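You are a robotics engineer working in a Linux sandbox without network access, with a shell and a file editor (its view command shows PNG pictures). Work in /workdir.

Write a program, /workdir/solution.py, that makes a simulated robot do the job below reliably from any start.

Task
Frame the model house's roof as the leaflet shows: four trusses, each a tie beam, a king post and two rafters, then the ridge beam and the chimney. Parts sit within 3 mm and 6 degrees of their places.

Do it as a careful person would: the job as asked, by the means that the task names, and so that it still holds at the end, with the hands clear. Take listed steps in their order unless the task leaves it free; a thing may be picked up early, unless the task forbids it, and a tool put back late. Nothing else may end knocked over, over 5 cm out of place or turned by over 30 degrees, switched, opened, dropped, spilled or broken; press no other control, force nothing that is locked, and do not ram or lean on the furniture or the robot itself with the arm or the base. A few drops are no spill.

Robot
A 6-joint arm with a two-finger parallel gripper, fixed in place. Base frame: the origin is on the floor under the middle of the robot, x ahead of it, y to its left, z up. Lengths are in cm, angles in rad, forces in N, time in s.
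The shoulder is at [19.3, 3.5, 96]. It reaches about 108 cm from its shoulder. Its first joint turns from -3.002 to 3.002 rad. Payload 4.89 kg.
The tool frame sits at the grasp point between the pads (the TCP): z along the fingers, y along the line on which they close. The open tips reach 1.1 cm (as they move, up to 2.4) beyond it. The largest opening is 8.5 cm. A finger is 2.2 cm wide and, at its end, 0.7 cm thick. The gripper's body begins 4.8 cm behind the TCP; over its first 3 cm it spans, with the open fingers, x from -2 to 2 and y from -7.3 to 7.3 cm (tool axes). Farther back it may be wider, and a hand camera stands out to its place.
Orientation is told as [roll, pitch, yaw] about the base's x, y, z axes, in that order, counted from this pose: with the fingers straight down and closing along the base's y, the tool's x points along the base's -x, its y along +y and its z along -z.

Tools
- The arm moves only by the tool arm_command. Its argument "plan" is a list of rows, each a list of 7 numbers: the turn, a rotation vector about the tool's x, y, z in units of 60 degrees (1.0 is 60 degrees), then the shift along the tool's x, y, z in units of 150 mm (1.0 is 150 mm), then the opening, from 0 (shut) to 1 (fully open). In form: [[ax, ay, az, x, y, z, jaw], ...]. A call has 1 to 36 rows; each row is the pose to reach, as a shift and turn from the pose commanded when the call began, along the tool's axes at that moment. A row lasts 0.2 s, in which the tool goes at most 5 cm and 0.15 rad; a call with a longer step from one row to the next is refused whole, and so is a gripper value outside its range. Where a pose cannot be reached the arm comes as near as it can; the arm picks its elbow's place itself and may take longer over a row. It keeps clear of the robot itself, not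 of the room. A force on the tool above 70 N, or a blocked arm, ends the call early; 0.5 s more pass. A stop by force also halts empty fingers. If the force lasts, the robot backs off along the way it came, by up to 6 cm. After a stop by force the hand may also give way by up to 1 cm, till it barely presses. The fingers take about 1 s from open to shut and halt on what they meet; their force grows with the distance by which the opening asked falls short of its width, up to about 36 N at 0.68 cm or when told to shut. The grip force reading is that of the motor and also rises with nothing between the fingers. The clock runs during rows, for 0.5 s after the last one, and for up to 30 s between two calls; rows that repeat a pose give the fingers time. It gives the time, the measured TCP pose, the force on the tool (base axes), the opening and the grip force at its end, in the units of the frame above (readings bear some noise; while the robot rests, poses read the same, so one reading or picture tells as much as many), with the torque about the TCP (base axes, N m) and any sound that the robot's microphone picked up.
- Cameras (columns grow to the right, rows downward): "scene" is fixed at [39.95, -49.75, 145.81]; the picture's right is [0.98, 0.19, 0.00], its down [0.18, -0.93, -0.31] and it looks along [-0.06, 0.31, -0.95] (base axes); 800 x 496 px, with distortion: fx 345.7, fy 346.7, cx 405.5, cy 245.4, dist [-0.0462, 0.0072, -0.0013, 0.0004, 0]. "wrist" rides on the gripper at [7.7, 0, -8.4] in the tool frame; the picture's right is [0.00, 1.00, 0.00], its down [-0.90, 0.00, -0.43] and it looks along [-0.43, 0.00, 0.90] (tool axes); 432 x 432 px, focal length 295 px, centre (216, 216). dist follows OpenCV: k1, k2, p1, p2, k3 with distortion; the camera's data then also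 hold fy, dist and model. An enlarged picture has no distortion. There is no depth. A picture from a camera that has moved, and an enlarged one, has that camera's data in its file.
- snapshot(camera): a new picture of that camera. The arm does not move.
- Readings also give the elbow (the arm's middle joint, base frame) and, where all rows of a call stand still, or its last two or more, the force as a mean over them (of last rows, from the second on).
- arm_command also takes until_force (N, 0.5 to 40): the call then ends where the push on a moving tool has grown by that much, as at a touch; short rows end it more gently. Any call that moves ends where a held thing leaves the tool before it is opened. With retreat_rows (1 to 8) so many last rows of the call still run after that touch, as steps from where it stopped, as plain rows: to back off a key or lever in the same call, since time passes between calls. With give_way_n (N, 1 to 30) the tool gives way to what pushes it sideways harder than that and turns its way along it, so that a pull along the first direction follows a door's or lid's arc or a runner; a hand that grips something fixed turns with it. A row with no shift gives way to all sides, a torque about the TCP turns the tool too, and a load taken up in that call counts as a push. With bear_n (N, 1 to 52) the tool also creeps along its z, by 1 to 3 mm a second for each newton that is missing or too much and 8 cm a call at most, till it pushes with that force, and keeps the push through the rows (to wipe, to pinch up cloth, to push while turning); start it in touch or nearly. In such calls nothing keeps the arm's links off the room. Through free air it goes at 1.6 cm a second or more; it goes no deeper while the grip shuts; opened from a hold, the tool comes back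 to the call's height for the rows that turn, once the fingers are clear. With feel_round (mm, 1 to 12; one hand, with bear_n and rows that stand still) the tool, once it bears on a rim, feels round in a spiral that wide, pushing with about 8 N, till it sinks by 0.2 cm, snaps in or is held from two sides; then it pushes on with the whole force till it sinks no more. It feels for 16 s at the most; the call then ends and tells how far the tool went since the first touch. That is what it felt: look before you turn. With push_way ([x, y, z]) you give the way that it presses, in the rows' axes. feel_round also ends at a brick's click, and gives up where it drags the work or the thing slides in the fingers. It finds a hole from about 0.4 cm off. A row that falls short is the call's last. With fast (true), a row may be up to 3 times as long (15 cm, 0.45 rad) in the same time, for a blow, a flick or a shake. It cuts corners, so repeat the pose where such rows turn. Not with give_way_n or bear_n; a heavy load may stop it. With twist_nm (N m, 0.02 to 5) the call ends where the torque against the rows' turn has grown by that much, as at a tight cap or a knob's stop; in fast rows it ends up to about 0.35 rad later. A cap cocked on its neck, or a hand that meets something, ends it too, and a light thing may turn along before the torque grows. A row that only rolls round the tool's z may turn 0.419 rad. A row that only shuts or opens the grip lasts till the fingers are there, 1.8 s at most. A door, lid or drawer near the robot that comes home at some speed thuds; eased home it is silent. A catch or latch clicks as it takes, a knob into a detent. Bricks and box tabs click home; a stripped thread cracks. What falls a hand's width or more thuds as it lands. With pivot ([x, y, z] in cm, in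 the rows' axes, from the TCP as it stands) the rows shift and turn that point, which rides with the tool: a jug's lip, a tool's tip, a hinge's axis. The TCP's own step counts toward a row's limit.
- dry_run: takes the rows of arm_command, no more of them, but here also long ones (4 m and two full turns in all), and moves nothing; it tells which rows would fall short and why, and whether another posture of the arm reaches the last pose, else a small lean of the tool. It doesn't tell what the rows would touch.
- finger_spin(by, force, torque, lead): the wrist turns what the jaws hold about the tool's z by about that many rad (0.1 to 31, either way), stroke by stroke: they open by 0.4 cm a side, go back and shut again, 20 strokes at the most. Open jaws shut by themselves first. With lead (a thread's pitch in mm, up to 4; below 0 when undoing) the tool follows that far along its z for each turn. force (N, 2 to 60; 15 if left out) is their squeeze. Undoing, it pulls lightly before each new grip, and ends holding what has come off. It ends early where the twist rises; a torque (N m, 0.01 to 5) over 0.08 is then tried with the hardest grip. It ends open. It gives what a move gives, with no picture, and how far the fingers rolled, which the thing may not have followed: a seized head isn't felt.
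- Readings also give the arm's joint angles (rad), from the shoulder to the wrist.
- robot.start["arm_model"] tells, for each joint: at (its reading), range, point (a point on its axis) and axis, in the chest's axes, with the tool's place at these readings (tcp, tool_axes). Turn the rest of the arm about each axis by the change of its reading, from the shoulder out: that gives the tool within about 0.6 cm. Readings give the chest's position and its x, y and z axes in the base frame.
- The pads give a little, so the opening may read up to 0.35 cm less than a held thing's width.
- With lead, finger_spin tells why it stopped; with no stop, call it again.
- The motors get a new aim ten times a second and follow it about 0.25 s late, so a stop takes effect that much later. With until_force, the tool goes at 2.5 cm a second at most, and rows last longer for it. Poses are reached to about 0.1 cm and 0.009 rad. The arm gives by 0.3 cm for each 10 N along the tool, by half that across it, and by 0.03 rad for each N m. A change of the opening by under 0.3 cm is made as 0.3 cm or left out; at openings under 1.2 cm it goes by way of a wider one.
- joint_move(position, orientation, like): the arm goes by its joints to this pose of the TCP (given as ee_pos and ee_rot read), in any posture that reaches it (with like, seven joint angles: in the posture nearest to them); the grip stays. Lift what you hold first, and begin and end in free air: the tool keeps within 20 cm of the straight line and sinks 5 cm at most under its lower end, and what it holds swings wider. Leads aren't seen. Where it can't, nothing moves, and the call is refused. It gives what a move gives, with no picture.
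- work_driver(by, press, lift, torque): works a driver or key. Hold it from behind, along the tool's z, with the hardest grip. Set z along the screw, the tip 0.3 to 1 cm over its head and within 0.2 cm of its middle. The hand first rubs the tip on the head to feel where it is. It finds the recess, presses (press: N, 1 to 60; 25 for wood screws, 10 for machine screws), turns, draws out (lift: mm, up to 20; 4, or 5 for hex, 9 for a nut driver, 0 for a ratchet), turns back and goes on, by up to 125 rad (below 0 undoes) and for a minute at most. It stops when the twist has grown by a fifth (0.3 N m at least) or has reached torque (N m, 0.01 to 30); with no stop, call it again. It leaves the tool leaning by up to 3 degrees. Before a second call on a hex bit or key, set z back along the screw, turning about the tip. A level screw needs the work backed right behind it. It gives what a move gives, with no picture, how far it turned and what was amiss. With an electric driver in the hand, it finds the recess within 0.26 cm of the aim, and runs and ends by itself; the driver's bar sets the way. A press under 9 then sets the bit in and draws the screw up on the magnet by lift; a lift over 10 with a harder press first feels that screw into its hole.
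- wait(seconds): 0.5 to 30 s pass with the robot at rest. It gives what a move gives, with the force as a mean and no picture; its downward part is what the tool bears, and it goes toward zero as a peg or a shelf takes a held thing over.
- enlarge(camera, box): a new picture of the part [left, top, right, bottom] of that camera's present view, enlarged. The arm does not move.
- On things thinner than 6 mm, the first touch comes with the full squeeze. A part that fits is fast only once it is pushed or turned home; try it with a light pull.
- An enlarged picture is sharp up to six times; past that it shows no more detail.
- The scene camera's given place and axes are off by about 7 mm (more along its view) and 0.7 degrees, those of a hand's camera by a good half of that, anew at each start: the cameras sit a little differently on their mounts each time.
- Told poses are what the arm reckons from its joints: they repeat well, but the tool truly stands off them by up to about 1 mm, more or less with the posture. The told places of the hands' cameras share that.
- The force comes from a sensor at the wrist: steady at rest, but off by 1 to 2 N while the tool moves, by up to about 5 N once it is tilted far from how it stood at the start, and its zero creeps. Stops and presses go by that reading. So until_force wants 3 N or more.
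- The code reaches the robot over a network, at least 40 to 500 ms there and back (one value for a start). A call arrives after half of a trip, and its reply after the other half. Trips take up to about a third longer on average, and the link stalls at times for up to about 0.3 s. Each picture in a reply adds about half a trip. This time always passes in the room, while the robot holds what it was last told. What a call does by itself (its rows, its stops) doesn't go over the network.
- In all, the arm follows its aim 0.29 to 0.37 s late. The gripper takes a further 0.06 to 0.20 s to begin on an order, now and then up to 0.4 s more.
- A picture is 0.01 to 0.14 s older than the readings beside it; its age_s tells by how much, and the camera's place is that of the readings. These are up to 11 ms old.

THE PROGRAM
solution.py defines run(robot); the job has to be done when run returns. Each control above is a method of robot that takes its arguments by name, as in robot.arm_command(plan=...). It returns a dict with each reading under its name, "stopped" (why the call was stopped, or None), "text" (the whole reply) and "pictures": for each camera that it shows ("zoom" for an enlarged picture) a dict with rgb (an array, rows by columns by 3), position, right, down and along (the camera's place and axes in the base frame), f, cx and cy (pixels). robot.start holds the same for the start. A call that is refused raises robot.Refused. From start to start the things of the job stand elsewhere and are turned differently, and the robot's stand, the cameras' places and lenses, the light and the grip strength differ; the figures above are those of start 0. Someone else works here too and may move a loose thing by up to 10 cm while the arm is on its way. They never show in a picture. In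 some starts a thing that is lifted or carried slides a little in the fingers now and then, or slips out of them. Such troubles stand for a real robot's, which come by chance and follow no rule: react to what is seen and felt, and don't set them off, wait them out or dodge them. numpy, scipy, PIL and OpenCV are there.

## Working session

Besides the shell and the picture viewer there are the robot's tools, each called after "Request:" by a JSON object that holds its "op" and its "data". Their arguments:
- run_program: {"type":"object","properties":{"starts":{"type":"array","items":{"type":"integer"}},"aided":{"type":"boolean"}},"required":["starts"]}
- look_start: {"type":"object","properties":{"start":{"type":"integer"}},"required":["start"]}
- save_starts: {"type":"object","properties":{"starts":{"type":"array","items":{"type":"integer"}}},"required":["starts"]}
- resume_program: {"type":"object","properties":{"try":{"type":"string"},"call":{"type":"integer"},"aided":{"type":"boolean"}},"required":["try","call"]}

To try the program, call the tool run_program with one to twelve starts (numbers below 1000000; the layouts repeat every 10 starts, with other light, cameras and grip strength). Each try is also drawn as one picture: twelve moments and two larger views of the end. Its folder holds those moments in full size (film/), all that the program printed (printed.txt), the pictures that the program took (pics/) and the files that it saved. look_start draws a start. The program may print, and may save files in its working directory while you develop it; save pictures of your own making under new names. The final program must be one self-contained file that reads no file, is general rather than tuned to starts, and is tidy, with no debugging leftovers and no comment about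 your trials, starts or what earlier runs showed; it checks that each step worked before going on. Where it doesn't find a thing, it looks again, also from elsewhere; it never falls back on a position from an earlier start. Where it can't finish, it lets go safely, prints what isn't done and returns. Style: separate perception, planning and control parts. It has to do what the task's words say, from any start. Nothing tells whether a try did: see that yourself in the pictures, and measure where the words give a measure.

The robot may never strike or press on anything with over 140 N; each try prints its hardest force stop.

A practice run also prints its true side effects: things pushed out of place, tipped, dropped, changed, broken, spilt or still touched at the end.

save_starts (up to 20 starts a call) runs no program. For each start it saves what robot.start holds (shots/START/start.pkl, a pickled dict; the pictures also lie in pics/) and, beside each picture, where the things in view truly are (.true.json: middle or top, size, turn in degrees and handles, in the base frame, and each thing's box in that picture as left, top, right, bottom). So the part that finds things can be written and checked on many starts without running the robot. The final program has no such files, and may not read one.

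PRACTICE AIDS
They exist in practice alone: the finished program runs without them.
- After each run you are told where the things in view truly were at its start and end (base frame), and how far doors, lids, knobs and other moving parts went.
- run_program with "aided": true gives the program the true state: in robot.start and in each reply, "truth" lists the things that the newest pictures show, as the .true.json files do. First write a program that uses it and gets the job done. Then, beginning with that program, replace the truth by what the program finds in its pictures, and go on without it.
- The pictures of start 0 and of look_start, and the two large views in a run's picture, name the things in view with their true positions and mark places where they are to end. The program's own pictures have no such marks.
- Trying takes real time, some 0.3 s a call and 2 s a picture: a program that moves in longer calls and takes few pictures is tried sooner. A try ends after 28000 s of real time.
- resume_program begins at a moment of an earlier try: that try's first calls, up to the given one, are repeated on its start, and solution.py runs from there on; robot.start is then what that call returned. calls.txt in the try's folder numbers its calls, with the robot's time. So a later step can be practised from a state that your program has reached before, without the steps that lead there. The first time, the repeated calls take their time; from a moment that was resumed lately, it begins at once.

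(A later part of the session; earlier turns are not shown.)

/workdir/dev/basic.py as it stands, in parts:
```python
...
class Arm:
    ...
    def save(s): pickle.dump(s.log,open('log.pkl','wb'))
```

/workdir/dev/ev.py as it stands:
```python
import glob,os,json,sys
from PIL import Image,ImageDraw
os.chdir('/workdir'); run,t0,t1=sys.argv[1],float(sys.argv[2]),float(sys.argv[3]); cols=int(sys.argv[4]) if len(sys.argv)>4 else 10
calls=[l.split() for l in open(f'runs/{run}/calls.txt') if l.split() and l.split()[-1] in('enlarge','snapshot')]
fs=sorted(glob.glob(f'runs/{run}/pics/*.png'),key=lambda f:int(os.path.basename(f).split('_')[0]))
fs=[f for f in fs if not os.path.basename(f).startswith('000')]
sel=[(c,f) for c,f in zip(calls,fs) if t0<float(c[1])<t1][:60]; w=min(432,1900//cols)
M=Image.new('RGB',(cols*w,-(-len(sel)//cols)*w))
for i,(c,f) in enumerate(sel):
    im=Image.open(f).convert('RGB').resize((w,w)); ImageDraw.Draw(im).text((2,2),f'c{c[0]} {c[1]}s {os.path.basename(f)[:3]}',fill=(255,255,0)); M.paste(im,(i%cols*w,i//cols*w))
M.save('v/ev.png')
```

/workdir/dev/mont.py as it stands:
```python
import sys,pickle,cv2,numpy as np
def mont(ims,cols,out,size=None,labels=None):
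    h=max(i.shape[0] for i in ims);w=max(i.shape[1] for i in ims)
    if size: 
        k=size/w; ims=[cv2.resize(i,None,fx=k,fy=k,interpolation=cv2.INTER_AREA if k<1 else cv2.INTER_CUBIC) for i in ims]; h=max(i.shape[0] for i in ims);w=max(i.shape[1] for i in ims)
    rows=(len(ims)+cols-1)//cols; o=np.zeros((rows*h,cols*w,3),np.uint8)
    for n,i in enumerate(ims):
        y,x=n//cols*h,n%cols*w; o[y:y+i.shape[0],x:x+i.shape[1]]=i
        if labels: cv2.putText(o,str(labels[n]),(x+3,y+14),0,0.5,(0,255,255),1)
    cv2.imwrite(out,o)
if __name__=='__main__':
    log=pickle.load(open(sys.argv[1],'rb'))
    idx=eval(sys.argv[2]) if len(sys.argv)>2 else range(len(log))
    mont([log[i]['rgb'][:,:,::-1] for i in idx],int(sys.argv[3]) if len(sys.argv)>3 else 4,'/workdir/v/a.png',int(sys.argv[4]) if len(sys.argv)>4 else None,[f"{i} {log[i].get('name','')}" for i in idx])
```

```bash
cd /workdir && python3 - <<'EOF'
import glob
from PIL import Image, ImageDraw
W=Image.new('RGB',(4*432,2*432))
for i,n in enumerate(['601','608','611','615','667','674','678','711']):
    f=glob.glob(f'/workdir/runs/042_start109/pics/{n}_*.png')[0]
    im=Image.open(f).convert('RGB').resize((432,432)); ImageDraw.Draw(im).text((4,4),f.split('/')[-1],fill='yellow')
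    W.paste(im,((i%4)*432,(i//4)*432))
W.save('/workdir/v/cmp.png')
EOF
python3 dev/ev.py 042_start106 900 1500 10 && cp v/ev.png v/ev106a.png; python3 dev/ev.py 042_start106 1350 2000 10 && cp v/ev.png v/ev106b.png; cat dev/tail.py; cat dev/lib.py
```

```text
# ---- development tail
import pickle, os, time, sys, traceback
np.set_printoptions(suppress=True,linewidth=200,precision=3)
CFG=eval(open('/workdir/dev/cfg.txt').read())
def show(T): return str(np.round(T[:3,3],2))+str(np.round(Rotation.from_matrix(T[:3,:3]).as_euler('xyz',degrees=True),1))
def lean(T): return f"lean {np.degrees(np.arccos(np.clip(-T[2,2],-1,1))):.0f} camz {T[2,0]:.2f}"
LOGF=open('log.txt','w'); D=dict(calls=0,pics=[],b=None,ck=0)
_print=print
def L(*a):
    b=D['b']; _print(f"[{D['calls']} t={b.arm.reading['t'] if b else 0:.0f}]",*a,file=LOGF,flush=True)
def print(*a): L('!!!',*a); _print(f"[{D['calls']}]",str(a[0])[:100])
class Counted:
    def __init__(s,r): s.r=r; s.start=r.start; s.Refused=r.Refused
    def __getattr__(s,n):
        f=getattr(s.r,n)
        def g(**k):
            out=f(**k); D['calls']+=1; return out
        return g
def wrap(cls,name,after=None,before=None):
    f=getattr(cls,name)
    def g(s,*a,**k):
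        t0=time.process_time(); pre=before(s,*a,**k) if before else None
        out=f(s,*a,**k)
        if after: after(s,out,pre,time.process_time()-t0,*a,**k)
        return out
    setattr(cls,name,g)
def note():
    if D['pics'] and D['pics'][-1].get('view') is not None:
        p=D['pics'][-1]; v=p['view']; sc=D['b'].scene
        p.update(bodies=[(b.kind,b.T) for b in sc.bodies],riders=[(b.kind,b.T) for b in v.riders[1:]],offset=v.offset)
def _photo(s,pic,pre,dt,*a):
    if D['pics']: D['pics'][-1].pop('view',None)
    D['pics'].append(dict({k:pic[k] for k in ('position','right','down','along','f','cx','cy')},jpg=cv2.imencode('.jpg',pic['rgb'],[1,97,cv2.IMWRITE_JPEG_SAMPLING_FACTOR,cv2.IMWRITE_JPEG_SAMPLING_FACTOR_444])[1],name=f"{D['calls']} {sys._getframe(4).f_code.co_name}",gap=s.gap,tool=s.tool,bodies=[]))
wrap(Arm,'photograph',_photo)
def _look(s,v,pre,dt,*a): D['pics'][-1]['view']=v; note()
wrap(Surveyor,'look',_look)
def _send(s,ok,pre,dt,poses,**o):
    r=s.reading
    if CFG.get('verbose') or 'bear_n' in o or not ok and o.get('until_force') in (None,GUARD_FORCE,15,20,8) and sys._getframe(4).f_code.co_name!='press': L('   send',len(poses),list(o.values())[:1],ok,'off',(s.tool-poses[-1])[:3,3].round(2),'%.3f'%apart(s.tool,poses[-1])[1],'F',r['wrist_force'],'M',r['wrist_torque'],'gap',r['finger_gap'],(r['stopped'] or '')[:60],[l for l in r['text'].split('\n') if l.split(':')[0] not in r and l.strip()][:3] if not ok and not r['stopped'] else '',r.get('sound',''))
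wrap(Arm,'send',_send)
wrap(Arm,'press',lambda s,o,p,dt,T,*a:L('  press',o[0]<FREE_RUNNING,'twist %.2f'%o[1],'dF',(s.reading['wrist_force']-p).round(1),'short',(s.tool-T)[:3,3].round(2)),lambda s,*a:np.array(s.reading['wrist_force']))
wrap(Arm,'grip',lambda s,o,p,dt,op:L('  grip',op,'gap',s.gap,s.reading['grasp_force'],'F',s.reading['wrist_force']))
wrap(Scene,'find_house',lambda s,o,p,dt,*a:L('find_house',o,show(s.house.T) if o else '','%.1fs'%dt))
wrap(Scene,'calibrate',lambda s,o,p,dt,v:L('calibrated',show(s.house.T),show(v[0].lens.error),'%.2f'%s.merit(s.house,v,[]),v[0].lens.table_colour,'%.1fs'%dt))
wrap(Scene,'detect',lambda s,o,p,dt,k,*a:(note(),dt>.01 and L('detect',k,[(b.middle.round(1).tolist(),round(float(b.merit),2),b.flat) for b in o],'missing',s.missing(k),'%.1fs'%dt)))
for n in ('follow','examine'): wrap(Scene,n,lambda s,o,p,dt,b,v,n=n:(note(),L(' ',n,f"pic {len(D['pics'])-1}",b.kind,o,'%.2f'%b.merit,b.flat,show(b.T),'moved',show(inv(p)@b.T))),lambda s,b,v:b.T)
wrap(Scene,'tell_apart',lambda s,o,p,dt,b,v,*a:(b.conviction<15 or apart(p[0],b.T)[1]>1) and L('  tell_apart %.0f -> %.0f'%(p[1],b.conviction),'load'*b.rides,'FLIPPED'*int(apart(p[0],b.T)[1]>1)),lambda s,b,*a:(b.T,b.conviction))
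wrap(Scene,'track_load',lambda s,o,p,dt,v:(note(),D.update(track='',load=f"pic {len(D['pics'])-1} load {s.load.merit:.2f} slid {(shift(0,0,-1.5)@s.load.T@inv(p)@shift(0,0,1.5))[[0,2],3].round(2)} {rotation_vector(s.load.T@inv(p))[1]/DEG:.1f}")),lambda s,v:s.load.T)
def _track(s,o,p,dt,b,v):
    note(); D['track']=f"{b.kind} {o:.2f} {(inv(p)@b.T)[:2,3].round(2)}"
    if len(v)>1: L('ROOF',D['track'],[round(float(s.merit(b,v,s.bodies)),2) for b in s.built.values()])
wrap(Scene,'track',_track,lambda s,b,v:b.T)
def _enter(s,o,p,dt,b):
    c=[(np.linalg.norm(Body(b.kind,s.house.T@T).middle-Body(b.kind,p[0]).middle)+apart(s.house.T@T,p[0])[1],P.name,T) for st in STEPS for P in st if P.kind==b.kind for T in P.poses]
    if c:
        e,n,T=min(c,key=lambda c:c[0])
        if e<2 and not (o and p[1]): L('ENTER',n,o,show(inv(s.house.T@T)@p[0]))
wrap(Scene,'enter',_enter,lambda s,b:(b.T,b.bearer))
wrap(Planner,'in_the_way',lambda s,o,p,dt,b:L('IN THE WAY of',b.kind,[P.name for P,q in s.scene.built.items() if q in o],'%.1fs'%dt))
wrap(Planner,'drag',lambda s,o,p,dt,b,*a:not a and L('DRAG',b.kind,b.middle.round(1),o and (show(o[0]),lean(o[0]),o[1].round(1)),'%.1fs'%dt))
wrap(Builder,'put_aside',None,lambda s:L('PUT ASIDE'))
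wrap(Surveyor,'take_stock',None,lambda s:L('TAKE STOCK'))
wrap(Scene,'lose',None,lambda s,b:L('LOSE',b.kind,b.middle.round(1),'%.2f'%b.merit))
wrap(Scene,'drop',None,lambda s,T:L('DROP',s.load.kind,apply(T,s.load.middle).round(1),'house frame',apply(inv(s.house.T)@T,s.load.middle).round(1)))
wrap(Planner,'route',lambda s,o,p,dt,b,*a,**k:'without' not in k and L(' route',b.kind,b.middle.round(1),'%.1f'%o[1],[(float(h.grasp.width),float(h.to_take),h.station.support and h.station.support.kind,lean(h.station.T@h.grasp.T)) for h in o[0] or []],'%.1fs'%dt))
wrap(Builder,'take',None,lambda s,b,h:L('TAKE',b.kind,show(b.T),'tip',apply(h.grasp.T,(0,0,2.4)).round(1),lean(b.T@h.grasp.T)))
wrap(Builder,'put',None,lambda s,h:L('PUT',h.station.place.name if h.station.place else h.station.support and h.station.support.kind))
wrap(Builder,'sight',lambda s,o,p,dt,st:L('  sight',D['load'],D['track'],'off',show(inv(s.scene.house.T)@s.arm.tool@s.scene.load.T@inv(inv(s.scene.house.T)@o@s.scene.load.T))[:0],(inv(s.scene.house.T)[:3,:3]@(apply(s.arm.tool,s.scene.load.middle)-apply(o,s.scene.load.middle))).round(2),(inv(s.scene.house.T)[:3,:3]@rotation_vector(s.arm.tool@inv(o))/DEG).round(1)))
def checkpoint(s,*a):
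    sc=s.scene; note()
    if sc.load or D['ck']==D['calls']: return
    D['ck']=D['calls']
    keep={b:b.views for b in sc.bodies+sc.lost}; names=[p for st in STEPS for p in st]
    B=[dict({k:v for k,v in vars(b).items() if k not in('shape','views','bearer')},built=next((names.index(p) for p,q in sc.built.items() if q is b),None),lost=b in sc.lost,spot=b.shape is SPOT,latest=b is s.latest) for b in sc.bodies+sc.lost]
    pickle.dump(dict(B=B,start=D['start'],error=s.lens.error,colour=s.lens.table_colour,table=sc.table,bounds=sc.bounds,ground=sc.ground.points,aim=s.arm.aim,doubt=s.arm.doubt,opening=s.arm.opening,reading={k:v for k,v in s.arm.reading.items() if k!='pictures'},calls=D['calls']),open(f"ck{D['calls']}.pkl",'wb'))
    L('--- checkpoint',D['calls'],'built',len(sc.built))
    if len(sc.built)>=CFG.get('upto',99) or s.arm.reading['t']>CFG.get('tmax',1e9): raise SystemExit
wrap(Builder,'step',None,lambda s:s.scene.ground is not None and checkpoint(s))
def restore(robot,f):
    d=pickle.load(open(f,'rb')); robot.start=d['start']; s=Builder(robot); sc=s.scene; names=[p for st in STEPS for p in st]
    for e in d['B']:
        b=Body(e['kind'],e['T'],SPOT if e.get('spot') else None); vars(b).update({k:v for k,v in e.items() if k not in('built','lost','latest')}); (sc.lost if e['lost'] else sc.bodies).append(b)
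        if b.kind=='house': sc.house=b
        if e['built'] is not None: sc.built[names[e['built']]]=b; b.bearer=sc.house
        if e['latest']: s.latest=b
    s.lens.error,s.lens.table_colour,sc.table,sc.bounds,sc.ground=d['error'],d['colour'],d['table'],d['bounds'],ConvexHull(d['ground'])
    s.arm.aim,s.arm.doubt,s.arm.opening,s.arm.reading,D['calls'],D['start']=d['aim'],d['doubt'],d['opening'],d['reading'],d['calls'],d['start']
    return s
wrap(Scene,'take_up',lambda s,*a:setattr(s.load,'tested',0))
_follow=Arm.follow; RNG=np.random.default_rng()
def follow(s,legs,h):
    b=D['b']; load=b.scene.load if b else None
    if load is not None and not load.examined and not getattr(load,'tested',0) and CFG.get('sab'):
        load.tested=1
        if RNG.random()<CFG['sab'].get(load.kind,0) and D.setdefault('sab',{}).get(load.kind,0)<CFG.get('sabmax',2):
            D['sab'][load.kind]=D['sab'].get(load.kind,0)+1
            rows=[];st=s.aim
            for leg in legs:
                for r in eased([st,*leg]): rows+=r
                st=leg[-1]
            k=min(int(len(rows)*RNG.uniform(*CFG.get('sabat',(0,1)))),len(rows)-1); rows=(rows+rows[-1:]*2)[:k+3]
            if len(rows)>34: s.send(rows[:-20]); rows=rows[-20:]
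            back=inv(s.aim); plan=[[*(rotation_vector(back@T)/(60*DEG)).tolist(),*((back@T)[:3,3]/15).tolist(),0.0 if i<len(rows)-3 else (s.gap+2)/8.5] for i,T in enumerate(rows)]
            s.reading=s.robot.arm_command(plan=plan); s.aim=rows[-1]; L('SABOTAGE',k,s.reading.get('sound')); raise Slip('let go on purpose')
    return _follow(s,legs,h)
Arm.follow=follow
def run(robot):
    robot=Counted(robot)
    if CFG.get('resume'):
        fs=[CFG['resume']] if isinstance(CFG['resume'],str) else CFG['resume']; st=robot.start
        f=min(fs,key=lambda f:(lambda r:abs(r['t']-st['t'])/1000+np.abs(np.subtract(r['ee_pos'],st['ee_pos'])).sum())(pickle.load(open(f,'rb'))['reading']))
        b=restore(robot,f); b.checked=len(b.scene.built); CFG['upto']=len(b.scene.built)+CFG.get('more',99)
        if CFG.get('foreign'):
            b.arm.reading=st; b.arm.lose_aim(); D['b']=b
            if CFG.get('holding'):
                part=min(b.scene.of_kind(CFG['holding']),key=lambda p:np.linalg.norm(p.middle-b.arm.tool[:3,3])); g=b.planner.route(part,b.scene.open_places()[:1])[0][0].grasp
                b.scene.take_up(part,shift(0,0,-LIFT)@b.arm.tool,g); b.arm.opening,b.arm.held_width=0,g.width
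        if CFG.get('shove'):
            h=b.scene.house; a=RNG.uniform(0,6.28); M=shift(h.middle+CFG['shove']*np.array([np.cos(a),np.sin(a),0]))@turn(Z,RNG.uniform(-.25,.25))@shift(-h.middle); b.scene.move(h,M@h.T); D['b']=b; print('shoved',show(M))
    else:
        st=robot.start; D['start']=dict(st,pictures={'wrist':dict(st['pictures']['wrist'],rgb=st['pictures']['wrist']['rgb'][:1])}); b=Builder(robot)
    D['b']=b
    global MOST_SETBACKS
    MOST_SETBACKS=CFG.get('setbacks',MOST_SETBACKS)
    try:
        b.build(); b.finish()
        if CFG.get('leaflet'):
            lf=b.scene.of_kind('leaflet')[0]; c=apply(lf.T,(LEAFLET_DEPTH/2,0,14)); n=lf.T[:3,:3]@unit((-28,0,LEAFLET_DEPTH+8))
            for d in (40,46,52):
                C=frame(-Z,-n,c+d*n); T=C@inv(b.lens.seat)@turn(X,0)
                if b.planner.space().room(T,b.gap)>2:
                    b.go(T)
                    for k,bx in enumerate(([40,90,220,230],[210,90,390,230],[40,200,220,340],[210,200,390,340])):
                        cv2.imwrite(f'leaf{k}.jpg',robot.enlarge(camera='wrist',box=bx)['pictures']['zoom']['rgb'][:,:,::-1])
                    break
    except SystemExit: pass
    except Exception: _print(traceback.format_exc()[-900:]); L(traceback.format_exc())
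    finally:
        note()
        for p in D['pics']: p.pop('view',None)
        pickle.dump(dict(log=D['pics'],error=b.lens.error,colour=b.lens.table_colour,start=D['start']),open('log.pkl','wb')); L('END cpu %.0f'%time.process_time()); LOGF.close()
import sys,pickle,glob,time
sys.path.insert(0,'/workdir/dev')
from mont import mont
for f in sorted(glob.glob('/workdir/src/*.py')): exec(compile(open(f).read(),f,'exec'))
np.set_printoptions(suppress=True,linewidth=200,precision=3)
def at(x,y,z,yaw,rx=0,ry=0): return shift(x,y,z)@turn(Z,yaw*DEG)@turn(Y,ry*DEG)@turn(X,rx*DEG)
def show(T): return str(np.round(T[:3,3],2))+str(np.round(Rotation.from_matrix(T[:3,:3]).as_euler('xyz',degrees=True),1))
def draw(view,bodies,k=2,others=None):
    im=cv2.resize(view.rgb[:,:,::-1],None,fx=k,fy=k,interpolation=cv2.INTER_CUBIC)
    for t in traces(bodies,[view],others or bodies):
        t.search(.12)
        for p,c,m,n in zip(t.pixels,t.clarity,t.miss,t.noise):
            x,y=np.round((p+.5)*k-.5).astype(int); im[max(y,0):y+2,max(x,0):x+2]=(0,255,0) if c>.5 and abs(m)<1.5*n else (255,0,255)
    return im
def survey(s,run='009'):
    d=pickle.load(open(f'/workdir/runs/{run}_start{s}/log.pkl','rb')); st=d['start']
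    tool=pose(Rotation.from_euler('xyz',st['ee_rot']).as_matrix(),st['ee_pos'])@DOWN
    lens=Lens(st['pictures']['wrist'],tool)
    return st,lens,[View(p,lens,p['gap']) for p in d['log']]
def true_house(st):
    t=[t for t in st['truth'] if t['name']=='model house'][0]
    return at(*t['centre'][:2],74,t['yaw'])@shift(1.75,0,0)
def calib0(lens,V):
    P=[]
    for v in V[:4]:
        p=Body('pads',v.tool,pads_shape(v.gap),True); v.riders.append(p); P.append(p)
    fit({p:np.zeros(6) for p in P},V[:4],[],[1.5,1.2,1,.6,.3,.2,.1,.1],lens_spread=np.r_[[.6]*3,[.0]*3])
    return P
def calib(lens,V,h,P):
    fit({h:np.array([1,1,1,.001,.001,.1])},V,[],[1.4,1,.6],drift=0)
    fit({h:np.array([1,1,1,.001,.001,.1]),**{p:np.zeros(6) for p in P}},V,[],[.45,.45,.35,.3,.2,.15,.1,.1,.1],lens_spread=np.r_[[.3]*3,[.01]*3])
NAMES={'rafter':'rafter','tie beam':'tie','king post':'post','model house':'house'}
def compare(bodies,truth):
    out=[]
    for t in truth:
        k=NAMES.get(t['name']); c=[b for b in bodies if b.kind==k]
        if not c: out.append(f"NO {k}"); continue
        b=min(c,key=lambda b:np.linalg.norm(b.middle-t['centre'])); d=np.linalg.norm(b.middle-t['centre'])
        dy=(np.degrees(np.arctan2(b.T[1,0],b.T[0,0]))-t['yaw']+180)%360-180; tilt=np.degrees(np.arccos(b.T[2,2]))
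        if k!='rafter': dy=(dy+90)%180-90
        bad=d>.35 or 3<abs(dy)<177
        if bad: out.append(f"{k} {t['centre']} d={d:.2f} dy={dy:.0f} tilt {tilt:.0f}/{t['tilt']} m={b.merit:.2f}")
        elif abs(dy)>90: out.append('flip')
    return out
def load_det(s):
    st,lens,V=survey(s); lens.table_colour=table_colour(V[:4]); sc=Scene()
    B,lens.error,O=pickle.load(open(f'/workdir/dev/det{s}.pkl','rb'))
    for v,o in zip(V,O): v.offset=o
    for k,T,f in B: b=Body(k,T); b.flat=f; sc.bodies.append(b)
    sc.house=sc.bodies[0]; sc.table=sc.house.T[2,3]; sc.low,sc.high=sc.house.middle[:2]-(45,70),sc.house.middle[:2]+(50,70)
    return st,lens,V,sc
def load_old(s):
    st,lens,V,sc=load_det(s); kin=Kinematics(st); pl=Planner(kin,lens,sc)
    sc.house.T[2,3]-=.18; sc.table-=.18
    for b in sc.bodies[1:]:
        if b.flat: b.T[2,3]+=sc.table+RACK_PLATE*(b.kind=='post')-apply(b.T,b.shape.corners)[:,2].min()
    sc.ground=ConvexHull(np.vstack([apply(b.T,b.shape.corners)[:,:2] for b in sc.bodies if b.kind!='leaflet']))
    return st,lens,V,sc,kin,pl
def rundir(r): return sorted(glob.glob(f'/workdir/runs/{r}' if '_' in r else f'/workdir/runs/{r}_*'))[0]
def logged(r):
    d=pickle.load(open(rundir(r)+'/log.pkl','rb')); st=d['start']
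    tool=pose(Rotation.from_euler('xyz',st['ee_rot']).as_matrix(),st['ee_pos'])@DOWN
    lens=Lens(st['pictures']['wrist'],tool); lens.error=d['error']; lens.table_colour=d['colour']; d['lens']=lens
    def V(i):
        p=d['log'][i]; v=View(dict(p,rgb=cv2.imdecode(p['jpg'],1)),lens,p['gap']); v.offset=p.get('offset',v.offset)
        R=[Body(k,T,rides=True) for k,T in p.get('riders',[]) if k in SHAPES]; v.riders+=R
        return v,[Body(k,T) for k,T in p['bodies']],R
    return d,V
def ckload(r,n=None):
    fs=sorted(glob.glob(rundir(r)+'/ck*.pkl'),key=lambda f:int(f.split('ck')[-1][:-4]))
    f=[f for f in fs if n is None or int(f.split('ck')[-1][:-4])<=n][-1]
    d=pickle.load(open(f,'rb'))
    class R: start=d['start']
    s=Builder(R); sc=s.scene; names=[p for st in STEPS for p in st]
    for e in d['B']:
        b=Body(e['kind'],e['T'],SPOT if e.get('spot') else None); vars(b).update({k:v for k,v in e.items() if k not in('built','lost','latest')}); (sc.lost if e['lost'] else sc.bodies).append(b)
        if b.kind=='house': sc.house=b
        if e['built'] is not None: sc.built[names[e['built']]]=b; b.bearer=sc.house
    s.lens.error,s.lens.table_colour,sc.table,sc.bounds,sc.ground=d['error'],d['colour'],d['table'],d['bounds'],ConvexHull(d['ground'])
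    s.arm.aim,s.arm.opening,s.arm.reading=d['aim'],d['opening'],d['reading']
    return s
def desc(T): return f"lean {np.degrees(np.arccos(np.clip(-T[2,2],-1,1))):.0f} camz {T[2,0]:.2f}"
def plan_view(sc,path='/workdir/v/a.png',k=9,extra=()):
    P=np.vstack([apply(b.T,b.shape.corners) for b in sc.bodies]); lo,hi=P.min(0)-4,P.max(0)+4
    im=np.full((int((hi[0]-lo[0])*k),int((hi[1]-lo[1])*k),3),255,np.uint8)
    px=lambda p:np.round(np.c_[(hi[1]-p[:,1])*k,(hi[0]-p[:,0])*k]).astype(np.int32)
    for b in list(sc.bodies)+list(extra):
        col={'rafter':(0,0,200),'post':(0,0,0),'tie':(0,160,160),'hand':(255,0,0)}.get(b.kind,(120,120,120))
        for h in b.shape.hulls: cv2.polylines(im,[cv2.convexHull(px(apply(b.T,h)))],True,col,1)
    if path: cv2.imwrite(path,im)
    return im
```

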